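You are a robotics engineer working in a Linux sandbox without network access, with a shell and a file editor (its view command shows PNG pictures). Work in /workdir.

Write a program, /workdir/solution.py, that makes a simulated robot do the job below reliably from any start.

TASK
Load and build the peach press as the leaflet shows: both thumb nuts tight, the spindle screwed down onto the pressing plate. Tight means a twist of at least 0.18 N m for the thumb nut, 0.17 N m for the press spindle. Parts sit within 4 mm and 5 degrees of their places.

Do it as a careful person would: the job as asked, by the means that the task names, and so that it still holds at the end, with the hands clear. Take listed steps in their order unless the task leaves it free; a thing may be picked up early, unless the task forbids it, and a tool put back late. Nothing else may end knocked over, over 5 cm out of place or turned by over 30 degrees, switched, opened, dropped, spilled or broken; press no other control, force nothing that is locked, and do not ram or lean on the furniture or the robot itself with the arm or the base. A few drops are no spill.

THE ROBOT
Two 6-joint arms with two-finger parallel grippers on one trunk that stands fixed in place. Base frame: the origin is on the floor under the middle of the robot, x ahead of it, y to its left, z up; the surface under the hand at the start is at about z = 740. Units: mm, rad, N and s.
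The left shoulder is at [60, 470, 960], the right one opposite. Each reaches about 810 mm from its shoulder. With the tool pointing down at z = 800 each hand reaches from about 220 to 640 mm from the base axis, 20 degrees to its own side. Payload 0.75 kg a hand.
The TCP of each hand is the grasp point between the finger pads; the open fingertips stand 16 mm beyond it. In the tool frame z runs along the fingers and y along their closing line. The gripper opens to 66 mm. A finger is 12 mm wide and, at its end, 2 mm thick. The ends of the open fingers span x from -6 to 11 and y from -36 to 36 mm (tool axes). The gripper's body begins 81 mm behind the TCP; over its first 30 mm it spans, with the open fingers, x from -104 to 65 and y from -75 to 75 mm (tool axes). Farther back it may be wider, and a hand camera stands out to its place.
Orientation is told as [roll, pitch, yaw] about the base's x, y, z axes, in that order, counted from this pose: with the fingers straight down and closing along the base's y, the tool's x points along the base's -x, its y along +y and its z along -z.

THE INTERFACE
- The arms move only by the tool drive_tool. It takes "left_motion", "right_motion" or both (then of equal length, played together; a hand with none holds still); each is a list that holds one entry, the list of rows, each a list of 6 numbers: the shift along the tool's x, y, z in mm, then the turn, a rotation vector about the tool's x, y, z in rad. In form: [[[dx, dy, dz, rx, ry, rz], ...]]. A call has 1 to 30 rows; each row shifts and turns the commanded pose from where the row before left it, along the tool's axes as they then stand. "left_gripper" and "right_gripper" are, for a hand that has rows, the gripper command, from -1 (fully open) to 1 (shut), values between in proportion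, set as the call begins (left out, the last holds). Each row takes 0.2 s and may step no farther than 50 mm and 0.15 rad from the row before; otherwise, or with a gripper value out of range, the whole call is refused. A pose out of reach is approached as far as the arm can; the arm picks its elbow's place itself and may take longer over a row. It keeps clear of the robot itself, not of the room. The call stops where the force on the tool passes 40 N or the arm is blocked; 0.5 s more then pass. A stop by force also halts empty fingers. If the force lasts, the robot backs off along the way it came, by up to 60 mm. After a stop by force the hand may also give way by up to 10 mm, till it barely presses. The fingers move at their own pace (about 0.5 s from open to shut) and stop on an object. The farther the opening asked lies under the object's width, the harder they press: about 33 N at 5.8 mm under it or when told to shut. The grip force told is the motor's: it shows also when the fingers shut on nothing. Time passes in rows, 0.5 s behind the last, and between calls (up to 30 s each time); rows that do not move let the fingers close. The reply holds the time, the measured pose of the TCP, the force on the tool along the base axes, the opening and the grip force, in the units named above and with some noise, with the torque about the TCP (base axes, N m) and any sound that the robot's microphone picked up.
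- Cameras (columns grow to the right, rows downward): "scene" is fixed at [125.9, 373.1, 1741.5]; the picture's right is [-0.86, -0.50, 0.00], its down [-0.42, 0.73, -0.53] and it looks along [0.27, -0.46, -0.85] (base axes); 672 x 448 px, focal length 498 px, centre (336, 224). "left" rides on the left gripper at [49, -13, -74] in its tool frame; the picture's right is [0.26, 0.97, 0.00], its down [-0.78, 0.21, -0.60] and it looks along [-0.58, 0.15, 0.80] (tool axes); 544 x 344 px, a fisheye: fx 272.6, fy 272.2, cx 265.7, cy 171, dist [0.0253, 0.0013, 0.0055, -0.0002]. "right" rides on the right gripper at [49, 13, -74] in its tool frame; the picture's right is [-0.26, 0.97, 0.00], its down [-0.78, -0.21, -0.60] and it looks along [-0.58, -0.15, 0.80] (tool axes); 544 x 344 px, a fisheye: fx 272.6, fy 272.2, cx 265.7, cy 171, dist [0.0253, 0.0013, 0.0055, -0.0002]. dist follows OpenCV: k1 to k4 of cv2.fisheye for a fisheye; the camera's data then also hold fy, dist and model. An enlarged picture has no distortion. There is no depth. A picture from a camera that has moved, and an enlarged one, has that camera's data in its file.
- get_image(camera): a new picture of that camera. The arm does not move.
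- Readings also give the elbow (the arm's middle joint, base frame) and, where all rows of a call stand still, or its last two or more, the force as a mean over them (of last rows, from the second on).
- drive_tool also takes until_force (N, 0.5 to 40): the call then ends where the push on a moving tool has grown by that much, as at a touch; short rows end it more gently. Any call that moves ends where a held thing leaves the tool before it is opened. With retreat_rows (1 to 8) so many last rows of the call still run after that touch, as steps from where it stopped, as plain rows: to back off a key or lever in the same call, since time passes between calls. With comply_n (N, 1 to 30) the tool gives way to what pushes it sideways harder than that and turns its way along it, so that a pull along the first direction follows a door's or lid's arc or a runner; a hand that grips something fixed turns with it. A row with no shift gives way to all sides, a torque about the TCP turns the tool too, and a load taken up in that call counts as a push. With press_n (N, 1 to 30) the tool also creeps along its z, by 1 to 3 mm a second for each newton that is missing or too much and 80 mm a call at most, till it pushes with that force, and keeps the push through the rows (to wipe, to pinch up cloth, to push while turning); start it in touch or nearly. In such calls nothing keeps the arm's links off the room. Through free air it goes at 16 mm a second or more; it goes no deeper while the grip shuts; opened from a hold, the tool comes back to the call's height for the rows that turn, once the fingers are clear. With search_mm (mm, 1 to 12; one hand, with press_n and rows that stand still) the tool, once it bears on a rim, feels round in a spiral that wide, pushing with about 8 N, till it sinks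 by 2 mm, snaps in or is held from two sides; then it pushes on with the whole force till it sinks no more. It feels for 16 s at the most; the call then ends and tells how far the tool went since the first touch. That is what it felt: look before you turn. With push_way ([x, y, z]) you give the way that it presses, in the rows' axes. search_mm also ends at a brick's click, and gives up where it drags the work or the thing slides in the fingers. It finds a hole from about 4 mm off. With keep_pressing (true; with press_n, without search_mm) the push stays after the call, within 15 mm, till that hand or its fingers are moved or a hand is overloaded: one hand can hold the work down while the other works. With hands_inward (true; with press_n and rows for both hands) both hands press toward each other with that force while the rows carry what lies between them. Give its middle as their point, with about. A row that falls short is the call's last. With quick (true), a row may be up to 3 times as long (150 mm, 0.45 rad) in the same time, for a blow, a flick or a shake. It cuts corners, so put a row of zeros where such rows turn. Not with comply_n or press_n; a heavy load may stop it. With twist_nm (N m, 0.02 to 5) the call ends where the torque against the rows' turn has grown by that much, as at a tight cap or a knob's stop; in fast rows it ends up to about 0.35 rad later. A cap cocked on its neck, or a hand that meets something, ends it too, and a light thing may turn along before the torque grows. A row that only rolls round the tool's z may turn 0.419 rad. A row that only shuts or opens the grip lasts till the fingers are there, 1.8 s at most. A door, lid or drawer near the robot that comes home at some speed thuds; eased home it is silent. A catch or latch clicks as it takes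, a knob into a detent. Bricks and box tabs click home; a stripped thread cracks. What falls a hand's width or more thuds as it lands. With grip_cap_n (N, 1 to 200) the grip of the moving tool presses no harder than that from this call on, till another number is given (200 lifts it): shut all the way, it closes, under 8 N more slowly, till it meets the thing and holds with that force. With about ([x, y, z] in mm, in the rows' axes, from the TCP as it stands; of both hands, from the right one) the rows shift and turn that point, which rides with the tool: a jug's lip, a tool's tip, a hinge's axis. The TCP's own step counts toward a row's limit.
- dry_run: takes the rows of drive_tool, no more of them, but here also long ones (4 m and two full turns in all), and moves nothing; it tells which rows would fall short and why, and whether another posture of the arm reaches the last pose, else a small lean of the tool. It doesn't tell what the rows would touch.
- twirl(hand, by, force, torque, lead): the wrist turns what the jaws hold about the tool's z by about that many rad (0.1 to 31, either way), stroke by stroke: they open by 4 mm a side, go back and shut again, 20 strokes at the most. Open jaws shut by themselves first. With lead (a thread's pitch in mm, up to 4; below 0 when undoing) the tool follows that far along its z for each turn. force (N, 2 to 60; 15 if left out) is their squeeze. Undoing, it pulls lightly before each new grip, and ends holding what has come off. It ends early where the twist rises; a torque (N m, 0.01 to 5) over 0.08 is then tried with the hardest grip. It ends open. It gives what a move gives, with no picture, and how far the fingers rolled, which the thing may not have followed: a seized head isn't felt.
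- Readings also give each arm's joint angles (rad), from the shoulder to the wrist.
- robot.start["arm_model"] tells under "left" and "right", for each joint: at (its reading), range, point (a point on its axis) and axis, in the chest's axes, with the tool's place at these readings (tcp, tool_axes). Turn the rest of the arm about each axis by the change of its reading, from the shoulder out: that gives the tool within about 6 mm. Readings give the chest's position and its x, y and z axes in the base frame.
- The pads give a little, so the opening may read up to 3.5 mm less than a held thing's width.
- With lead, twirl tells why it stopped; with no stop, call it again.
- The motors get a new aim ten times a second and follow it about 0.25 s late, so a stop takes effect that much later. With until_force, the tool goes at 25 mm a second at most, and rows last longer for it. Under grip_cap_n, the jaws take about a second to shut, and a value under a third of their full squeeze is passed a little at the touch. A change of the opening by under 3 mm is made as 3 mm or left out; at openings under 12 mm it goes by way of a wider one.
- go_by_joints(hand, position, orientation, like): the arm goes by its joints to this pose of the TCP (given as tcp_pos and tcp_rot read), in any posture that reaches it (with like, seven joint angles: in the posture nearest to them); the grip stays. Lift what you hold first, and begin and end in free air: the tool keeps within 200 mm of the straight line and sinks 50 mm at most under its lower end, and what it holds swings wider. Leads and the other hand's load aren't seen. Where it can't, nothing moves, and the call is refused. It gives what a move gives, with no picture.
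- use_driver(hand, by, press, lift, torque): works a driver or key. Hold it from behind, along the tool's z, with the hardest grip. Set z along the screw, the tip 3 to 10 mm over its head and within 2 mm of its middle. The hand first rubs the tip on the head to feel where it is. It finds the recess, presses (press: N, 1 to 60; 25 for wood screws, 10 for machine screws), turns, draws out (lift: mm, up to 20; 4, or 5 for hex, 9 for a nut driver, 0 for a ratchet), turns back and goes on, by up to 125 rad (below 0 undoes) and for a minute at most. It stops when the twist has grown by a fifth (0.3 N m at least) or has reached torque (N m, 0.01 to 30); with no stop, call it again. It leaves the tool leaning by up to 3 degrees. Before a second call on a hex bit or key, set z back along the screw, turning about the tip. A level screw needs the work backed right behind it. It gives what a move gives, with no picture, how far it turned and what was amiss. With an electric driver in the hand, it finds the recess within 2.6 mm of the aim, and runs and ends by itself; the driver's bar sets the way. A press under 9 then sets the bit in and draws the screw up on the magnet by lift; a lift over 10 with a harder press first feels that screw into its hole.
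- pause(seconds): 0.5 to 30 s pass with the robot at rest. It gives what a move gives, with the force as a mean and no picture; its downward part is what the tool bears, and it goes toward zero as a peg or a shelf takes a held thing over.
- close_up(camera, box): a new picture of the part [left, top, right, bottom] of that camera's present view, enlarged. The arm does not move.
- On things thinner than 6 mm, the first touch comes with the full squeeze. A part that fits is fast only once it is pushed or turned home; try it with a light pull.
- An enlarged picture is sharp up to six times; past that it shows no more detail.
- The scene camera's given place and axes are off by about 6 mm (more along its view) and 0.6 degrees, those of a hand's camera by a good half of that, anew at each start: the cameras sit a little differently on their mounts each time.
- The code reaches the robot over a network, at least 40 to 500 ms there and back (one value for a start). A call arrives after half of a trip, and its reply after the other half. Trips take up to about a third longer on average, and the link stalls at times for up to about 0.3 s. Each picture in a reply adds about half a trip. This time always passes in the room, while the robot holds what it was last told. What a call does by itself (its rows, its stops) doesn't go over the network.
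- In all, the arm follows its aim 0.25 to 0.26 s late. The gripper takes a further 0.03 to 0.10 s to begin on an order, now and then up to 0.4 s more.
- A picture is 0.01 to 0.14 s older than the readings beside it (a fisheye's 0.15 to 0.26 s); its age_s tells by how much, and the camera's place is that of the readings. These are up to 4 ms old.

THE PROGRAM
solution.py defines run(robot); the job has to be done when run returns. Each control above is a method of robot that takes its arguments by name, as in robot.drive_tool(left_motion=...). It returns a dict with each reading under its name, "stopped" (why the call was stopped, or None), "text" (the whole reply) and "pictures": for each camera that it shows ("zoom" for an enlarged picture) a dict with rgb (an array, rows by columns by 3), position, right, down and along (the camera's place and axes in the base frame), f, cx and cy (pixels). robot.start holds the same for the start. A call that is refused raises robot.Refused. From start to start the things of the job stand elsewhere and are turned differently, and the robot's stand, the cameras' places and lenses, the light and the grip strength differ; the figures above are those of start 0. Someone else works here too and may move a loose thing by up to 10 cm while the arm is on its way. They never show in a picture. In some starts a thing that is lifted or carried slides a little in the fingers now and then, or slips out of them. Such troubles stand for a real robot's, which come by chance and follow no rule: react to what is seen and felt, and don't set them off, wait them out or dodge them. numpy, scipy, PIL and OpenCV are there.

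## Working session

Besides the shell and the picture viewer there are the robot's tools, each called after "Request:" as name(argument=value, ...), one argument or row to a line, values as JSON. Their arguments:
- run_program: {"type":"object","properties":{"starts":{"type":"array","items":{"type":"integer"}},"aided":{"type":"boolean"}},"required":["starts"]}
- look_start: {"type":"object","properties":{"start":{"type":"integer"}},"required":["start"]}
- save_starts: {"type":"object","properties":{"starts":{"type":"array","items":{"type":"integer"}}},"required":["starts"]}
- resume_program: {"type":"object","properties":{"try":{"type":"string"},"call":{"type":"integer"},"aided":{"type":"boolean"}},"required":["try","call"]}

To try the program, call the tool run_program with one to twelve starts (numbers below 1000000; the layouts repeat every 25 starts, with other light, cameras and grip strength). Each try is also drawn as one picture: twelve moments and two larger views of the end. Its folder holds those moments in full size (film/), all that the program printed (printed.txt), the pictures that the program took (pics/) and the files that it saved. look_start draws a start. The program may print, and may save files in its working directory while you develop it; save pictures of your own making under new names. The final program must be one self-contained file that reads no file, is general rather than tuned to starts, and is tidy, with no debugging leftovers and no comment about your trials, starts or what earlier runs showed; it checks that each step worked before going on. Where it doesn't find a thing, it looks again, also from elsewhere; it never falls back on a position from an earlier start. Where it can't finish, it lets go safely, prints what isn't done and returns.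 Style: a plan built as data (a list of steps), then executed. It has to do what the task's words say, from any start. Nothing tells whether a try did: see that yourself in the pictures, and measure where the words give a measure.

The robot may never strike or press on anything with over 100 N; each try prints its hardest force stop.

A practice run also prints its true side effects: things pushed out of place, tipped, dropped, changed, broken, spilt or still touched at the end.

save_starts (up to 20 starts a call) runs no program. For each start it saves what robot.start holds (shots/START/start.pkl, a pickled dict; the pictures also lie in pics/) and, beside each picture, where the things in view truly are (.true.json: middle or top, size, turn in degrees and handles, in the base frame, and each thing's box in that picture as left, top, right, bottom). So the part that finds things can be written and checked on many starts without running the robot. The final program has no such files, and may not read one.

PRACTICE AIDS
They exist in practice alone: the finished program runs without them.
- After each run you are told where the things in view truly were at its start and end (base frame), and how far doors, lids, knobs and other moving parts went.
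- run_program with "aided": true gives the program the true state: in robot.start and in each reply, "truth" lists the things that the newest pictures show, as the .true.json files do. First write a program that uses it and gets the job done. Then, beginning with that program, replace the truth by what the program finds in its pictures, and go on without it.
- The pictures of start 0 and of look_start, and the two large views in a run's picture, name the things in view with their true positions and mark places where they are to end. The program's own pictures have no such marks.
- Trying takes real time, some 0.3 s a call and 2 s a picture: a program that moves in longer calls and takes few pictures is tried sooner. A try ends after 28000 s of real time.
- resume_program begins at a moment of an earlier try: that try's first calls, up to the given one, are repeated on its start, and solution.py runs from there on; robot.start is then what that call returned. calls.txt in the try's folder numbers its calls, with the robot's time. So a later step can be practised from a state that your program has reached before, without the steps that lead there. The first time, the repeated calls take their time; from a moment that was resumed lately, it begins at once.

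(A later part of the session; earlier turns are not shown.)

```bash
cd /workdir && ls && wc -l src/*.py
```

```text
exp
pics
runs
shots
solution.py
src
start0
tmp
tools
  137 src/a_geometry.py
   54 src/b_parts.py
  172 src/b_shapes.py
   13 src/c_colours.py
  255 src/c_vision.py
  170 src/d_arm.py
  101 src/e_room.py
  174 src/f_finding.py
   76 src/g_grips.py
  368 src/h_builder.py
  140 src/i_job.py
 1660 total
```

```bash
cd /workdir && cat src/a_geometry.py src/b_shapes.py src/b_parts.py
```

```text
"""Builds the peach press with two arms, guided by the hand cameras.

Units are mm, rad and N. A pose is a 4x4 matrix; most functions also take stacks of them.
"""
from dataclasses import dataclass, field
from functools import cached_property

import cv2
import numpy as np
from scipy.optimize import least_squares
from scipy.spatial.transform import Rotation

TABLE = 740.0
DEG = np.pi / 180


class Trouble(Exception):
    """A step did not go as planned."""


class Slipped(Trouble):
    """The held thing is gone from the fingers."""


# ---------------------------------------------------------------- poses

def shift(x=0.0, y=0.0, z=0.0):
    offset = np.stack(np.broadcast_arrays(x, y, z), -1)
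    pose = np.tile(np.eye(4), offset.shape[:-1] + (1, 1))
    pose[..., :3, 3] = offset
    return pose


def turn(axis, angle):
    i, j = {'x': (1, 2), 'y': (2, 0), 'z': (0, 1)}[axis]
    pose = np.tile(np.eye(4), np.shape(angle) + (1, 1))
    pose[..., i, i] = pose[..., j, j] = np.cos(angle)
    pose[..., j, i] = np.sin(angle)
    pose[..., i, j] = -np.sin(angle)
    return pose


def pose_of(step):
    """The pose for a shift and a rotation vector, six numbers."""
    step = np.asarray(step, float)
    pose = shift(step[..., 0], step[..., 1], step[..., 2])
    pose[..., :3, :3] = Rotation.from_rotvec(step[..., 3:]).as_matrix()
    return pose


def step_of(pose):
    return np.concatenate([pose[..., :3, 3], Rotation.from_matrix(pose[..., :3, :3]).as_rotvec()], -1)


def invert(pose):
    return np.linalg.inv(pose)


def carry(pose, points):
    """Points (n, 3) given in a frame, expressed in the frame's parent."""
    return points @ np.swapaxes(pose[..., :3, :3], -1, -2) + pose[..., None, :3, 3]


def length(vectors):
    return np.linalg.norm(vectors, axis=-1)


def unit(vectors):
    return vectors / np.maximum(length(vectors), 1e-9)[..., None]


def heading(vector):
    return np.arctan2(vector[..., 1], vector[..., 0])


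def wrap(angle, period=2 * np.pi):
    return (angle + period / 2) % period - period / 2


def lean(pose):
    """The angle between a frame's z and the vertical."""
    return np.arccos(np.clip(pose[..., 2, 2], -1, 1))


def grid(*axes):
    """Every combination of the values, one flat array for each axis."""
    return [values.ravel() for values in np.meshgrid(*axes, indexing='ij')]


def between(start, end, count):
    """Poses on the straight way from start (left out) to end."""
    steps = np.linspace(0, 1, count + 1)[1:, None] * step_of(invert(start) @ end)
    return start @ pose_of(steps)


DOWN = turn('y', np.pi)


def pointing(azimuth, tilt, spin=0.0):
    """Fingers tilted out of the vertical toward an azimuth, then rolled about themselves."""
    return turn('z', azimuth) @ turn('y', -tilt) @ DOWN @ turn('z', spin)


# ---------------------------------------------------------------- kinematics

SHOULDERS = {'left': np.array([60.0, 470.0, 960.0]), 'right': np.array([60.0, -470.0, 960.0])}
ELBOW_OFFSET, UPPER_ARM, FOREARM, HAND = 60.0, 300.0, 300.0, 199.75
# The ranges in use keep off the joints' stops, the stretched elbow and the straight wrist.
JOINT_LOW = np.array([-2.0, -1.2, 0.45, -2.9, 0.2, -2.95])
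JOINT_HIGH = np.array([2.0, 1.19, 2.9, 2.9, 2.12, 2.95])


def arm_frames(root, joints):
    """The poses of elbow and tool, for an arm whose shoulder has the pose `root`."""
    q = np.moveaxis(joints, -1, 0)
    elbow = root @ turn('z', q[0]) @ turn('y', q[1]) @ shift(ELBOW_OFFSET, 0, UPPER_ARM) @ turn('y', q[2])
    tool = elbow @ shift(z=FOREARM) @ turn('z', q[3]) @ turn('y', q[4]) @ turn('z', q[5]) @ shift(z=HAND)
    return elbow, tool


def arm_joints(root, tool):
    """The joint angles for a tool pose, elbow up; the arm is stretched toward what is too far."""
    tool = invert(root) @ tool
    wrist = tool[..., :3, 3] - HAND * tool[..., :3, 2]
    upper, crank = np.hypot(ELBOW_OFFSET, UPPER_ARM), np.arctan2(ELBOW_OFFSET, UPPER_ARM)
    bend = np.arccos(np.clip((length(wrist) ** 2 - upper ** 2 - FOREARM ** 2) / (2 * upper * FOREARM), -1, 1))
    slope = (np.arctan2(length(wrist[..., :2]), wrist[..., 2])
             - np.arctan2(FOREARM * np.sin(bend), upper + FOREARM * np.cos(bend)))
    rest = np.swapaxes(turn('z', heading(wrist)) @ turn('y', slope + bend), -1, -2) @ tool
    return np.stack([heading(wrist), slope - crank, bend + crank, heading(rest[..., :3, 2]), lean(rest),
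                     np.arctan2(rest[..., 2, 1], -rest[..., 2, 0])], -1)


def joint_margin(joints):
    """How far the nearest joint is from the end of its range; below zero it is beyond."""
    return np.minimum(joints - JOINT_LOW, JOINT_HIGH - joints).min(-1)


# ---------------------------------------------------------------- shapes

def circle(radius, z, x=0.0):
    """Points on a level circle, with their tangents: (n, 2, 3)."""
    angle = np.linspace(0, 2 * np.pi, int(np.clip(2 * radius, 14, 56)), endpoint=False)
    cos, sin, zero = np.cos(angle), np.sin(angle), 0 * angle
    return np.stack([np.c_[x + radius * cos, radius * sin, z + zero], np.c_[-sin, cos, zero]], 1)


def segment(start, end, spacing=5.0):
    start, end = np.array(start, float), np.array(end, float)
    count = int(np.clip(length(end - start) / spacing, 2, 24))
    share = (np.arange(count)[:, None] + 0.5) / count
    return np.stack([start + share * (end - start), np.tile(unit(end - start), (count, 1))], 1)


def corner_distance(*gaps):
    """The signed distance to a convex body from the distances to its faces."""
    return np.sqrt(sum(np.maximum(gap, 0) ** 2 for gap in gaps)) + np.minimum(np.maximum.reduce(gaps), 0)


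class Bore:
    """An upright round hole, given as (radius, z) from below; a blind one has a floor."""

    def __init__(self, *profile, x=0.0, blind=False):
        self.radii, self.heights = np.array(profile, float).T
        self.x, self.blind = x, blind

    def outside(self, points):
        return np.hypot(points[..., 0] - self.x, points[..., 1]) - np.interp(points[..., 2], self.heights, self.radii)

    def depth(self, points):
        inside = -self.outside(points)
        return np.minimum(inside, points[..., 2] - self.heights[0]) if self.blind else inside

    def creases(self):
        return [circle(radius, z, self.x) for radius, z in zip(self.radii, self.heights)]


class Round(Bore):
    """An upright turned body, given as (radius, z) from below."""

    def __init__(self, *profile, x=0.0, bores=()):
        super().__init__(*profile, x=x)
        self.bores = bores

    def distance(self, points):
        z = points[..., 2]
        return corner_distance(self.outside(points), np.maximum(self.heights[0] - z, z - self.heights[-1]))

    def flanks(self, eye):
        """The lines along which the wall turns away from the eye."""
        toward, lines = eye[:2] - [self.x, 0], []
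        for (r0, r1), (z0, z1) in zip(zip(self.radii, self.radii[1:]), zip(self.heights, self.heights[1:])):
            cosine = (r0 + (r1 - r0) / (z1 - z0) * (eye[2] - z0)) / max(length(toward), 1e-6)
            if z1 - z0 > 4 and abs(cosine) < 0.9:
                for angle in heading(toward) + np.array([1, -1]) * np.arccos(cosine):
                    ends = [(self.x + r * np.cos(angle), r * np.sin(angle), z) for r, z in ((r0, z0), (r1, z1))]
                    lines.append(segment(*ends, spacing=3.0))
        return lines


class Block:
    def __init__(self, low, high, bores=()):
        self.low, self.high, self.bores = np.array(low, float), np.array(high, float), bores

    def distance(self, points):
        return corner_distance(*np.moveaxis(np.maximum(self.low - points, points - self.high), -1, 0))

    def creases(self):
        corners = np.array(grid(*zip(self.low, self.high))).T
        return [segment(a, b) for a in corners for b in corners if (b > a).sum() == 1 and (b >= a).all()]

    def flanks(self, eye):
        return []


class Placed:
    """A whole shape as one solid of a larger one."""
    bores = ()

    def __init__(self, shape, pose):
        self.shape, self.pose, self.inverse = shape, pose, invert(pose)

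    def moved(self, line):
        return np.stack([carry(self.pose, line[:, 0]), line[:, 1] @ self.pose[:3, :3].T], 1)

    def distance(self, points):
        return self.shape.distance(carry(self.inverse, points))

    def creases(self):
        return [self.moved(self.shape.creases)]

    def flanks(self, eye):
        eye = carry(self.inverse, eye[None])[0]
        return [self.moved(line) for solid in self.shape.solids for line in solid.flanks(eye)]


@dataclass(eq=False)
class Shape:
    """What a thing looks like and the room it takes.

    It looks the same again after a turn of `symmetry` about its z (0: after any turn). It lies on the
    table in one of its `rests`, or leans out of that by about `wobble`.
    """
    solids: list
    marks: list = field(default_factory=list)
    paints: dict = field(default_factory=dict)
    symmetry: float = 0.0
    rests: list = field(default_factory=lambda: [shift()])
    wobble: float = 0.006

    def distance(self, points):
        return np.minimum.reduce([np.maximum.reduce([solid.distance(points)] + [b.depth(points) for b in solid.bores])
                                  for solid in self.solids])

    @cached_property
    def creases(self):
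        bodies = self.solids + [bore for solid in self.solids for bore in solid.bores]
        return np.vstack([line for body in bodies for line in body.creases()] + self.marks)

    @cached_property
    def middle(self):
        return (self.creases[:, 0].min(0) + self.creases[:, 0].max(0)) / 2

    @cached_property
    def radius(self):
        return length(self.creases[:, 0] - self.middle).max()

    def hides(self, points, eye, start=0.0):
        """Which of the points the eye cannot see for this shape."""
        ways, far = unit(eye - points), length(eye - points)
        along, hidden = np.full(len(points), start), np.zeros(len(points), bool)
        for _ in range(40):
            gap = self.distance(points + along[:, None] * ways)
            hidden |= gap < -0.08
            along = np.minimum(along + np.maximum(0.8 * gap, 0.4 + 0.03 * along), far)
            if (hidden | (along > np.minimum(far - 1, 400))).all():
                break
        return hidden

    def outline(self, eye):
        """The edges that the eye sees, as points and tangents."""
        edges = np.vstack([self.creases] + [line for solid in self.solids for line in solid.flanks(eye)])
        return edges[~self.hides(edges[:, 0], eye, 0.4)]


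@dataclass(eq=False)
class Thing:
    name: str
    shape: Shape
    pose: np.ndarray = None

    @property
    def middle(self):
        return carry(self.pose, self.shape.middle[None])[0]

    def distance(self, points):
        return self.shape.distance(carry(invert(self.pose), points))

    def hides(self, points, eye):
        ways = unit(points - eye)
        near = length(np.cross(self.middle - eye, ways)) < self.shape.radius
        near &= length(points - eye) > length(self.middle - eye) - self.shape.radius
        if near.any():
            frame = invert(self.pose)
            near[near] = self.shape.hides(carry(frame, points[near]), carry(frame, eye[None])[0], 1.0)
        return near


#SHAPES
def around(radius, z, count=10):
    angle = np.linspace(0, 2 * np.pi, count, endpoint=False)
    return np.c_[radius * np.cos(angle), radius * np.sin(angle), z + 0 * angle]


def spots(xs, ys, z):
    return np.array(grid(xs, ys, [z]), float).T


POST_X, BASE_TOP, RECESS_FLOOR, POST_TOP, STUD_TOP = 78.0, 17.3, 12.3, 115.0, 143.0
POSTS = (-POST_X, POST_X)
PEDESTAL, DISH_FLOOR = 20.0, 4.0

BASE = Shape([Block((-100, -65, 0), (100, 65, BASE_TOP),
                    [Bore((48.7, RECESS_FLOOR), (48.7, 16), (50, BASE_TOP), blind=True)])]
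             + [Round((8, BASE_TOP), (8, POST_TOP), x=x) for x in POSTS]
             + [Round((4, POST_TOP), (4, STUD_TOP - 1), (3, STUD_TOP), x=x) for x in POSTS],
             paints={'green': spots((-94, -60, -20, 20, 60, 94), (-59, -30, 30, 59), BASE_TOP)}, symmetry=np.pi)
PAN = Shape([Round((46.5, 0), (56, 27), bores=[Bore((46.7, 5), (54.8, 27), blind=True)]),
             Round((4, 5), (4, 10), (2.5, 12))],
            paints={'grey': np.vstack([around(38, 5), around(18, 5, 5)])})
DRAIN = Shape([Round((28, 0), (28, 7.6), bores=[Bore((4.6, 6.4), (5.8, 7.6))])],
              paints={'slate': np.vstack([around(26, 7.6), around(9, 7.6, 4)])}, rests=[shift(z=PEDESTAL), shift()])
RING = Shape([Round((24.5, 0), (26.1, 8), (24.5, 16), bores=[Bore((9, 16))])], [circle(11.5, 16)],
             paints={'peach': np.vstack([around(21, 16), around(15, 16, 5)])}, rests=[shift(z=DISH_FLOOR), shift()])
DIVIDER = Shape([Round((28, 1), (28, 3.8), (27, 5))], paints={'white': np.vstack([around(23, 5), around(8, 5, 4)])},
                rests=[shift(z=PEDESTAL), shift()])
SLEEVE = Shape([Round((32.5, 0), (32.5, 65.6), bores=[Bore((29.5, 0), (29.5, 64.3), (31, 66))])])
PRESSER = Shape([Round((28.1, 0), (28.1, 5.2), (26.7, 6.8)), Round((11, 6.8), (11, 34.1)), Round((8.8, 34.1), (8.8, 37))],
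                paints={'brown': around(20, 6.8), 'grey': around(4, 37, 4)}, rests=[shift(z=PEDESTAL), shift()])
BAR = Shape([Block((-94, -15, 0), (94, 15, 16), [Bore((5.4, 16), x=x) for x in POSTS] + [Bore((7.4, 16))])],
            [circle(12.4, 16)], paints={'green': spots((-89, -62, -42, -22, 22, 42, 62, 89), (-9, 9), 16)},
            symmetry=np.pi, wobble=0.18)
NUT = Shape([Round((9, 0), (9, 5.4)), Round((15, 5.4), (15, 16.5), (14.5, 17), bores=[Bore((4.4, 16.3), (4.9, 17))])],
            paints={'brass': around(10, 17, 8)})
SPINDLE = Shape([Round((2, 0), (4.1, 3), (4.1, 16)), Round((5.5, 16), (5.5, 61)), Round((23.8, 61), (23.8, 78))],
                paints={'red': np.vstack([around(19, 65, 7), around(19, 74, 7)])}, wobble=0.1,
                rests=[shift(-50, 0, 3.5) @ turn('y', 71 * DEG), shift(-50, 0, 28) @ turn('y', 90 * DEG),
                       shift(z=78) @ DOWN])
DISH = Shape([Block((-80, -45, 0), (80, 45, DISH_FLOOR))]
             + [Block((-80, y, DISH_FLOOR), (80, y + 5, 7)) for y in (-45, 40)]
             + [Block((x, -45, DISH_FLOOR), (x + 5, 45, 7)) for x in (-80, 75)],
             paints={'grey': np.vstack([spots((-70, 0, 70), (-30, 0, 30), DISH_FLOOR)])}, symmetry=np.pi)
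BOARD = Shape([Block((-125, -40, 0), (125, 40, 9))] + [Round((20, 9), (20, PEDESTAL), x=x) for x in (-85, 0, 85)],
              paints={'brown': spots((-119, -43, 43, 119), (-33, -20, 20, 33), 9)}, symmetry=np.pi)
REST = Shape([Block((-130, -25, 0), (130, 25, 5)), Block((80, -25, 5), (130, 25, 40), [Bore((7, 40), x=105)])]
             + [Block((x - 4.7, -25, 5), (x + 4.7, 25, 15.3)) for x in (-80, 20)],
             paints={'brown': np.vstack([spots((-120, -95, -60, -30, 0, 45), (-17, 17), 5),
                                         spots((88, 122), (-17, 17), 40)])}, symmetry=2 * np.pi)
# The leaflet faces the robot to within 40 degrees.
LEAFLET = Shape([Block((-210, 0, -1), (210, 297, 0))], symmetry=80 * DEG, wobble=0.01,
                paints={'grey': spots(range(-200, 201, 40), (9, 50, 100, 160), 0),
                        'wood': np.vstack([spots(range(-200, 201, 40), [-10], 20), spots((-226, 226), (5, 20), 0)])},
                rests=[turn('z', -130 * DEG) @ turn('x', 63 * DEG)])
```

```bash
cd /workdir && cat src/c_colours.py src/c_vision.py src/d_arm.py
```

```text
# The ranges of redness, blueness and brightness, counted from those of the table.
COLOURS = {'green': ((-0.9, -0.28), (0.0, 0.25), (-1.4, 0.1)),
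           'white': ((-0.3, -0.09), (0.17, 0.45), (-0.15, 1.0)),
           'grey': ((-0.3, -0.09), (0.17, 0.45), (-0.7, 1.0)),
           'slate': ((-0.22, -0.07), (0.15, 0.35), (-1.8, -0.55)),
           'peach': ((-0.05, 0.3), (-1.7, -0.3), (-0.3, 0.9)),
           'brass': ((-0.15, 0.22), (-1.4, -0.35), (-0.9, 0.7)),
           'red': ((0.55, 1.5), (-0.25, 0.3), (-1.4, 0.3)),
           'brown': ((0.08, 0.22), (-0.22, 0.05), (-0.8, 0.15)),
           'wood': ((-0.06, 0.09), (-0.15, 0.1), (-0.8, 0.45))}
FINGER_CORNERS = np.array([(x, y, z) for z, low, high, thick in ((16, -3, 8, 2), (0, -8, 13, 9), (-29, -21, 22, 22),
                                                                 (-48, -28, 28, 28))
                           for x in (low, high) for y in (0, thick)], float)

# ---------------------------------------------------------------- seeing

DIRECTIONS = 8
#COLOURS


class View:
    """An enlarged picture from a hand camera, with the arm's state when it was taken."""

    def __init__(self, picture, arm):
        self.rgb, self.arm, self.opening = picture['rgb'], arm, arm.opening
        self.focal, self.centre = picture['f'], np.array([picture['cx'], picture['cy']])
        self.size = np.array(self.rgb.shape[1::-1])
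        self.joints = arm_joints(arm.given_root, camera_pose(picture) @ invert(arm.given_mount))
        self.paints = {}

    @property
    def tool(self):
        return self.arm.tool(self.joints)

    @property
    def pose(self):
        return self.tool @ self.arm.mount

    @property
    def eye(self):
        return self.pose[:3, 3]

    def project(self, points):
        """The pixels of points in the camera's frame."""
        return points[..., :2] * (self.focal / np.maximum(points[..., 2:], 5.0)) + self.centre

    def sample(self, picture, pixels, *layer):
        column, row = np.moveaxis(np.clip(pixels + 0.5, 0, self.size - 1).astype(np.int32), -1, 0)
        return picture[(*layer, row, column)]

    def shows(self, pose, shape):
        seen = carry(invert(self.pose) @ pose, shape.creases[::5, 0])
        return (self.sample(self.free, self.project(seen)) & (seen[:, 2] > 20)).mean() > 0.6

    @cached_property
    def free(self):
        """Where the picture is not covered by the fingers; its border counts as covered."""
        free = np.pad(np.ones(self.size[::-1] - 8, np.uint8), 4)
        for side in (-1, 1):
            corners = FINGER_CORNERS * [1, side, 1] + [0, side * self.opening / 2, 0]
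            hull = cv2.convexHull(self.project(carry(invert(self.arm.mount), corners)).astype(np.int32))
            cv2.fillConvexPoly(free, hull, 0)
            cv2.polylines(free, [hull], True, 0, int(self.focal * self.arm.mount_doubt / 45) + 3)
        return free > 0

    @cached_property
    def tones(self):
        return cv2.GaussianBlur(np.log(self.rgb.astype(np.float32) + 50), (0, 0), 0.9)

    @cached_property
    def edge_gaps(self):
        """For each direction of edge, every pixel's distance to the nearest such edge."""
        smooth = cv2.GaussianBlur(self.tones, (0, 0), 0.7)
        dx, dy = cv2.Sobel(smooth, -1, 1, 0) / 8, cv2.Sobel(smooth, -1, 0, 1) / 8
        xx, xy, yy = (dx * dx).sum(2), (dx * dy).sum(2), (dy * dy).sum(2)
        strength, angle = np.sqrt(xx + yy), np.arctan2(2 * xy, xx - yy) / 2
        faint = 1e4 * np.clip(3 * np.median(strength), 0.008, 0.02)
        across = [(1e4 * strength * part(angle)).astype(np.int16) for part in (np.cos, np.sin)]
        edges = cv2.Canny(*across, faint, 1.5 * faint, L2gradient=True) > 0
        return np.array([cv2.distanceTransform((~edges | (np.abs(wrap(angle - way, np.pi)) > 0.33)).astype(np.uint8),
                                               cv2.DIST_L2, 3) for way in np.arange(DIRECTIONS) * np.pi / DIRECTIONS])

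    @cached_property
    def colours(self):
        """Redness, blueness and brightness, as logarithms."""
        red, green, blue = np.moveaxis(np.log(cv2.GaussianBlur(self.rgb, (0, 0), 1.0).astype(np.float32) + 4), 2, 0)
        return np.dstack([red - green, blue - green, np.maximum(red, green)])

    def edge_match(self, pixels, normals, width):
        """How close each pixel is to an edge across its normal, from 0 to 1."""
        ways = np.round(heading(normals) * (DIRECTIONS / np.pi)).astype(np.int32) % DIRECTIONS
        return np.maximum(1 - (self.sample(self.edge_gaps, pixels, ways) / width) ** 2, 0)

    def paint(self, name):
        """How well each pixel has a named colour, from 0 to 1."""
        if name not in self.paints:
            low, high = np.array(COLOURS[name], np.float32).T
            colours = self.colours - self.arm.table_colour
            beyond = np.maximum(low - colours, colours - high) / np.float32([0.05, 0.08, 0.3])
            self.paints[name] = np.clip(1 - beyond.max(2), 0, 1)
        return self.paints[name]

    def nearest_edges(self, pixels, normals, reach):
        """How far along the normals the likeliest edges lie, and how strong they are."""
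        offsets = np.arange(-reach - 1.5, reach + 1.6, 0.5)
        lines = pixels[:, None] + offsets[:, None] * normals[:, None]
        tones = sum(cv2.remap(self.tones, (lines + aside * normals[:, None, ::-1] * [1, -1]).astype(np.float32), None,
                              cv2.INTER_LINEAR, borderMode=cv2.BORDER_REPLICATE) for aside in (-1.5, 0, 1.5)) / 3
        slope, offsets = length(tones[:, 2:] - tones[:, :-2]), offsets[2:-2]
        before, peak, after = slope[:, :-2], slope[:, 1:-1], slope[:, 2:]
        merit = ((peak > before) & (peak >= after)) * np.minimum(peak, 0.09) * np.exp(-(offsets / reach) ** 2)
        best = np.arange(len(pixels)), merit.argmax(1)
        fraction = (before - after)[best] / np.minimum((before - 2 * peak + after)[best], -1e-6)
        return offsets[best[1]] + 0.25 * np.clip(fraction, -1, 1), np.where(merit[best] > 0, peak[best], 0)


class Sketch:
    """The edges and coloured spots of a shape that a view should show with the shape near a pose."""

    def __init__(self, view, shape, pose, others=()):
        self.view, self.from_base = view, invert(view.pose)
        eye = view.eye
        local_eye = carry(invert(pose), eye[None])[0]

        def shown(points):
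            world = carry(pose, points)
            seen = view.sample(view.free, view.project(carry(self.from_base, world)))
            for other in others:
                seen &= ~other.hides(world, eye)
            return seen

        edges = shape.outline(local_eye)
        seen = shown(edges[:, 0])
        self.edges, self.share = edges[seen], seen.mean()
        self.spots = [(name, marks[shown(marks)]) for name, marks in shape.paints.items()]

    def pixels(self, poses, points):
        return self.view.project(carry(self.from_base @ poses, points))

    def lines(self, poses, every=1):
        """The pixels of the edge points and the edges' normals there."""
        points, tangents = np.swapaxes(self.edges[::every], 0, 1)
        pixels = self.pixels(poses, points)
        return pixels, (self.pixels(poses, points + 0.1 * tangents) - pixels)[..., ::-1] * [-1, 1]

    def edge_score(self, poses, width, every=1):
        matches = self.view.edge_match(*self.lines(poses, every), width)
        return matches.sum(-1) / max(matches.shape[-1], 1)

    def paint_score(self, poses):
        scores = [self.view.sample(self.view.paint(name), self.pixels(poses, marks)).mean(-1)
                  for name, marks in self.spots if len(marks)]
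        return np.mean(scores, 0) if scores else np.ones(poses.shape[:-2])

    def match(self, pose, reach):
        """Pairs the edge points with edges in the picture; gives the weighted misses for any pose."""
        pixels, normals = self.lines(pose)
        normals = unit(normals)
        offsets, strength = self.view.nearest_edges(pixels, normals, reach)
        found = pixels + offsets[:, None] * normals
        weights = np.sqrt(np.clip((strength - 0.008) / 0.06, 0, 1))
        return lambda poses: ((self.pixels(poses, self.edges[:, 0]) - found) * normals).sum(-1) * weights


@dataclass
class Fit:
    pose: np.ndarray
    edges: float = 0.0
    paint: float = 0.0
    share: float = 0.0

    @property
    def merit(self):
        return self.edges * (0.4 + 0.6 * self.paint) * min(1.0, 0.4 + self.share)


def fit(view, shape, guess, spread, others=()):
    """The pose near a guess at which a shape best matches a view.

    `spread` is the doubt in the guess: three shifts and three turns along the base's axes.
    """
    spread = np.maximum(np.array(spread, float), 1e-5)
    pivot = shift(*carry(guess, shape.middle[None])[0])
    random = np.random.default_rng(0)

    def posed(steps):
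        return pivot @ pose_of(steps * spread) @ invert(pivot) @ guess

    sketch = Sketch(view, shape, guess, others)
    if len(sketch.edges) < 16:
        return Fit(guess)
    slope = (sketch.pixels(posed(1e-3 * np.eye(6)), sketch.edges[:, 0]) - sketch.pixels(guess, sketch.edges[:, 0])) / 1e-3
    effect = np.einsum('inu,jnu->ij', slope, slope) / len(sketch.edges)
    blur = np.sqrt(np.trace(effect) / 3)
    steps = np.vstack([np.zeros(6), random.normal(size=(int(np.clip(300 * blur, 600, 5000)), 6))])
    while blur > 0.8:
        poses = posed(steps)
        merit = (sketch.edge_score(poses, 1.5 + 0.35 * blur, len(sketch.edges) // (60 if blur > 4 else 140) + 1)
                 + 0.7 * sketch.paint_score(poses) - 0.004 * (steps ** 2).sum(1))
        parents = steps[np.argsort(-merit)[:30]]
        if blur > 5:
            sketch = Sketch(view, shape, posed(parents[0]), others)
            if len(sketch.edges) < 16:
                return Fit(guess)
        blur *= 0.7
        scatter = np.linalg.cholesky(np.linalg.inv(effect / (0.3 * blur) ** 2 + 6 * np.eye(6)))
        steps = np.vstack([parents, np.repeat(parents, 18, 0) + random.normal(size=(540, 6)) @ scatter.T])
    step = steps[0]
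    for reach in (3.5, 2.5, 2.0):
        sketch = Sketch(view, shape, posed(step), others)
        if len(sketch.edges) < 16:
            return Fit(guess)
        misses = sketch.match(posed(step), reach)
        for _ in range(4):
            miss = misses(posed(step))
            slope = (misses(posed(step + 1e-3 * np.eye(6))) - miss) / 1e-3
            weighted = slope * 0.5 / (1 + (miss / 0.6) ** 2)
            step = step - np.linalg.solve(weighted @ slope.T + np.eye(6), weighted @ miss + step)
    pose = posed(step)
    return Fit(pose, sketch.edge_score(pose, 2.5), sketch.paint_score(pose), sketch.share)



def table_colour(views):
    """The colour of the wood as a camera shows it; other colours are told from it."""
    colours = np.vstack([view.colours[view.free][::23] for view in views])
    warmth = colours[:, 0] - colours[:, 1]
    return np.median(colours[(warmth > 0.2) & (warmth < 1.0) & (colours[:, 2] > 4.3)], 0)


def likely_poses(view, shape, low, high, count):
    """The poses on a patch of the table at which the colours and upper edges of a shape suit a view best."""
    spacing = np.clip(shape.radius / 10, 2.0, 14.0)
    places = shift(*grid(*(np.arange(a, b, spacing) for a, b in zip(low, high))), TABLE)[:, :3, 3]
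    to_camera = invert(view.pose)
    seen = carry(to_camera, places)
    margin = view.focal * (0.5 * shape.radius + 15) / np.maximum(seen[:, 2:], 20)
    inside = (seen[:, 2] > 30) & (np.abs(view.project(seen) - view.size / 2) < view.size / 2 + margin).all(1)
    places, seen, found = places[inside], seen[inside].astype(np.float32), []

    def pixels(chosen, pose, points):
        return view.project(seen[chosen, None] + (carry(pose, points) @ to_camera[:3, :3].T).astype(np.float32))

    def mean(values, where):
        shown = view.sample(view.free, where)
        return (values * shown).sum(1) / np.maximum(shown.sum(1), 0.45 * shown.shape[1])

    for rest in shape.rests if len(places) else ():
        edges = shape.outline(carry(invert(rest), np.array([[0, 0, 3000.0]]))[0])
        points, tangents = np.swapaxes(edges[::len(edges) // 70 + 1], 0, 1)
        sweep = shape.symmetry or 2 * np.pi * (0.1 < lean(rest) < 3)
        for pose in turn('z', np.arange(0, sweep + 1e-3, 1.3 * spacing / shape.radius)) @ rest:
            chosen, paint = np.arange(len(places)), np.ones(len(places))
            for name, marks in shape.paints.items():
                where = pixels(chosen, pose, marks)
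                paint = paint * mean(view.sample(view.paint(name), where), where)
                best = np.argsort(-paint)[:300 if sweep else 4000]
                chosen, paint = chosen[best], paint[best]
            where = pixels(chosen, pose, points)
            normals = (pixels(chosen, pose, points + 0.3 * tangents) - where)[..., ::-1] * [-1, 1]
            width = 1 + 0.9 * spacing * view.focal / seen[chosen, 2:]
            score = mean(view.edge_match(where, normals, width), where) * (0.15 + 0.85 * paint)
            found += [(score[i], shift(*places[chosen[i]]) @ pose) for i in np.argsort(-score)[:6 if sweep else 80]]
    distinct = []
    for score, pose in sorted(found, key=lambda entry: -entry[0]):
        if len(distinct) < count and all(length(pose[:3, 3] - other[:3, 3]) > 4 * spacing for _, other in distinct):
            distinct.append((score, pose))
    return distinct

# ---------------------------------------------------------------- the arms

OPEN = 66.0
FRICTION_BAND = np.array([0.2, 1.0, 0.5, 0.25, 0.3, 0.3]) * DEG
SAG = np.array([0.0, 0.8, 0.3, 0.0, 0.0, 0.0]) * DEG
ERROR_SIZES = np.array([np.array([1.2, 0.4, 0.4, 3.0, 1.6, 2.0]) * DEG,
                        [5.0, 2.0, 1.0, 0.4 * DEG, 0.4 * DEG, 0.0],
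                        [3.0, 3.0, 3.5, 0.25 * DEG, 0.25 * DEG, 0.25 * DEG]])


def camera_pose(picture):
    pose = shift(*picture['position'])
    axes = np.array([picture['right'], picture['down'], picture['along']], float).T
    pose[:3, :3] = Rotation.from_matrix(axes).as_matrix()
    return pose


class Arm:
    """One arm with its gripper and camera. Joints are as read, poses are the calibrated ones."""

    def __init__(self, robot, side):
        self.robot, self.side, self.shoulder = robot, side, SHOULDERS[side]
        self.lens = robot.start['pictures'][side]
        self.root = self.given_root = shift(*self.shoulder)
        self.errors, self.offsets = np.zeros(18), np.zeros(6)
        self.read(robot.start)
        self.given_mount = invert(self.tool()) @ camera_pose(self.lens)
        self.mount, self.mount_doubt = self.given_mount, 6.0
        self.table_colour = None
        self.held, self.in_hand = None, None
        self.aim = self.joints
        self.aim_known = False
        # How far the aim has to run ahead to move each joint down (row 0) or up (row 1).
        self.lead = np.array([-FRICTION_BAND, FRICTION_BAND]) - SAG

    def read(self, reply):
        tool = shift(*reply[self.side + '_tcp_pos'])
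        tool[:3, :3] = Rotation.from_euler('xyz', reply[self.side + '_tcp_rot']).as_matrix()
        self.joints = arm_joints(self.given_root, tool @ DOWN)
        self.opening = reply[self.side + '_opening']
        self.force = np.array(reply[self.side + '_ft_force'])
        self.torque = np.array(reply[self.side + '_ft_torque'])
        return reply

    def frames(self, joints):
        return arm_frames(self.root, joints + self.offsets)

    def tool(self, joints=None):
        return self.frames(self.joints if joints is None else joints)[1]

    def solve(self, tool):
        return arm_joints(self.root, tool) - self.offsets

    def correct(self, errors):
        """Takes on errors of the joints, the shoulder and the camera's mount, in units of ERROR_SIZES."""
        joints, root, mount = np.reshape(errors, (3, 6)) * ERROR_SIZES
        self.errors, self.offsets, self.root = np.array(errors), joints, self.given_root @ pose_of(root)
        self.mount = shift(*mount[:3]) @ self.given_mount @ pose_of(np.r_[0, 0, 0, mount[3:]])

    def look(self, points=None):
        """A picture, taken at rest, that holds the points; without points, a wide one of the table below."""
        for _ in range(3):
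            self.read(self.robot.pause(seconds=0.5))
            box = [116, 0, 416, 110] if points is None else self.box_around(points)
            view = View(self.robot.close_up(camera=self.side, box=box)['pictures']['zoom'], self)
            if length(view.tool[:3, 3] - self.tool()[:3, 3]) < 0.6:
                break
        return view

    def box_around(self, points):
        seen = carry(invert(self.tool() @ self.mount), points)
        rays = np.clip(seen[:, :2] / np.maximum(seen[:, 2:], 10), -1.1, 1.1)
        middle, half = (rays.min(0) + rays.max(0)) / 2, max(np.ptp(rays, axis=0).max() / 2, 0.17)
        ends = middle + np.array([[-half, 0], [half, 0]])
        angle = np.arctan(length(ends))[:, None]
        bent = angle * (1 + sum(k * angle ** (2 * i + 2) for i, k in enumerate(self.lens['dist'])))
        pixels = unit(ends) * bent * [self.lens['f'], self.lens['fy']] + [self.lens['cx'], self.lens['cy']]
        height, width = self.lens['rgb'].shape[:2]
        row = int(np.clip(pixels[:, 1].mean(), 20, height - 20))
        return [int(np.clip(pixels[0, 0], 0, width - 60)), row - 20, int(np.clip(pixels[1, 0], 60, width)), row + 20]

    def take_aim(self):
        """Makes the commanded pose known again. The hand has to be in free air."""
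        self.aim = self.joints + self.lead.mean(0)
        tool = arm_frames(self.given_root, self.aim)[1]
        angles = Rotation.from_matrix((tool @ DOWN)[:3, :3]).as_euler('xyz')
        self.read(self.robot.go_by_joints(hand=self.side, position=tool[:3, 3].tolist(),
                                          orientation=angles.tolist()))
        self.aim_known = True

    def drive(self, aims, **options):
        """Commands one row for each set of joint angles; tells whether all of them ran."""
        for first in range(0, len(aims), 30):
            batch = np.vstack([self.aim, aims[first:first + 30]])
            tools = arm_frames(self.given_root, batch)[1]
            rows = np.round(step_of(invert(tools[:-1]) @ tools[1:]), 7).tolist()
            reply = self.read(self.robot.drive_tool(**{self.side + '_motion': [rows]}, **options))
            self.aim = batch[-1]
            if reply['stopped'] or any('out of reach' in key for key in reply):
                self.aim, self.aim_known = self.joints, False
                if self.held and 'left the tool' in str(reply['stopped']):
                    raise Slipped(f'the {self.drop().name} slipped out of the fingers')
                return False
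        return True

    def drop(self):
        """Stops counting the held thing as part of the hand."""
        thing, self.held = self.held, None
        thing.pose = self.tool() @ self.in_hand
        return thing

    def relax(self):
        """Takes the push off whatever the hand touches."""
        self.drive(np.array([(self.aim + self.joints + self.lead.mean(0)) / 2, self.joints + self.lead.mean(0)]))

    def grip(self, opening, squeeze=200.0):
        command = {self.side + '_gripper': float(np.clip(1 - 2 * opening / OPEN, -1, 1))}
        self.drive(np.array([self.aim] * (1 if squeeze > 30 else 8)), grip_cap_n=squeeze, **command)

    def follow(self, path, pace=30.0, **options):
        """Runs through joint angles at about `pace` mm a row, leading each joint by its friction."""
        path = np.vstack([self.joints, path])
        moving = np.clip(np.diff(path, axis=0) / (0.05 * DEG), -1, 1)
        aims = np.vstack([self.aim, path[1:] + self.lead.mean(0) + moving * np.diff(self.lead, axis=0) / 2])
        tools = arm_frames(self.given_root, aims)[1]
        steps = step_of(invert(tools[:-1]) @ tools[1:])
        spent = np.cumsum(np.r_[0, np.maximum(length(steps[:, :3]), 300 * length(steps[:, 3:])) + 1e-6])
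        marks = np.linspace(0, spent[-1], int(spent[-1] / pace) + 2)[1:]
        rows = np.stack([np.interp(marks, spent, column) for column in aims.T], -1)
        if not self.drive(np.vstack([rows, rows[-1]]), **options):
            return False
        sliding = (np.abs(moving[-1]) == 1) & (np.abs(path[-1] - path[len(path) * 2 // 3 - 1]) > FRICTION_BAND)
        change = self.aim - self.joints - np.where(moving[-1] > 0, self.lead[1], self.lead[0])
        self.lead += np.where(sliding, np.clip(change, -FRICTION_BAND, FRICTION_BAND), 0)
        return True

    def straight(self, goal, pace=15.0, **options):
        """Moves the tool along a straight line."""
        step = step_of(invert(self.tool()) @ goal)
        count = int(max(length(step[:3]), 200 * length(step[3:])) / 10) + 1
        return self.follow(self.solve(between(self.tool(), goal, count)), pace, **options)

    def settle(self, goal, riding=np.eye(4), across=0.5, upright=1.0, spin=1.5 * DEG, tries=10):
        """Brings a frame that rides with the tool to the goal by short pulses against the friction."""
        scale = np.array([across, across, upright, 1.1 * DEG, 1.1 * DEG, spin])

        def miss(joints):
            now = self.tool(joints) @ riding
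            return np.concatenate([goal[:3, 3] - now[..., :3, 3], step_of(goal @ invert(now))[..., 3:]], -1) / scale

        for _ in range(tries):
            error = miss(self.joints)
            if max(length(error[:2]), abs(error[2]), length(error[3:])) < 1:
                return True
            slope = (error - miss(self.joints + 1e-4 * np.eye(6))).T / 1e-4
            wanted = np.linalg.solve(slope.T @ slope + np.eye(6) / (0.7 * DEG) ** 2, slope.T @ error)
            wanted += np.linalg.solve(slope.T @ slope + np.eye(6) / (0.7 * DEG) ** 2, slope.T @ (error - slope @ wanted))
            pulsed = np.abs(wanted) * length(slope.T) > 0.3
            before, way, index = self.joints, (wanted > 0).astype(int), np.arange(6)
            peak = before + np.where(pulsed, wanted + self.lead[way, index], self.lead.mean(0))
            if not self.drive(np.array([peak, peak, before + wanted * pulsed + self.lead.mean(0)])):
                return False
            stuck = (self.joints - before) / wanted < 0.25
            learnt = peak - self.joints + np.sign(wanted) * stuck * 0.15 * FRICTION_BAND
            self.lead[way, index] += pulsed * 0.8 * (learnt - self.lead[way, index])
            band = np.clip(np.diff(self.lead, axis=0)[0] / 2, 0.4 * FRICTION_BAND, 2.2 * FRICTION_BAND)
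            self.lead = self.lead.mean(0) + np.array([-band, band])
        return False
```

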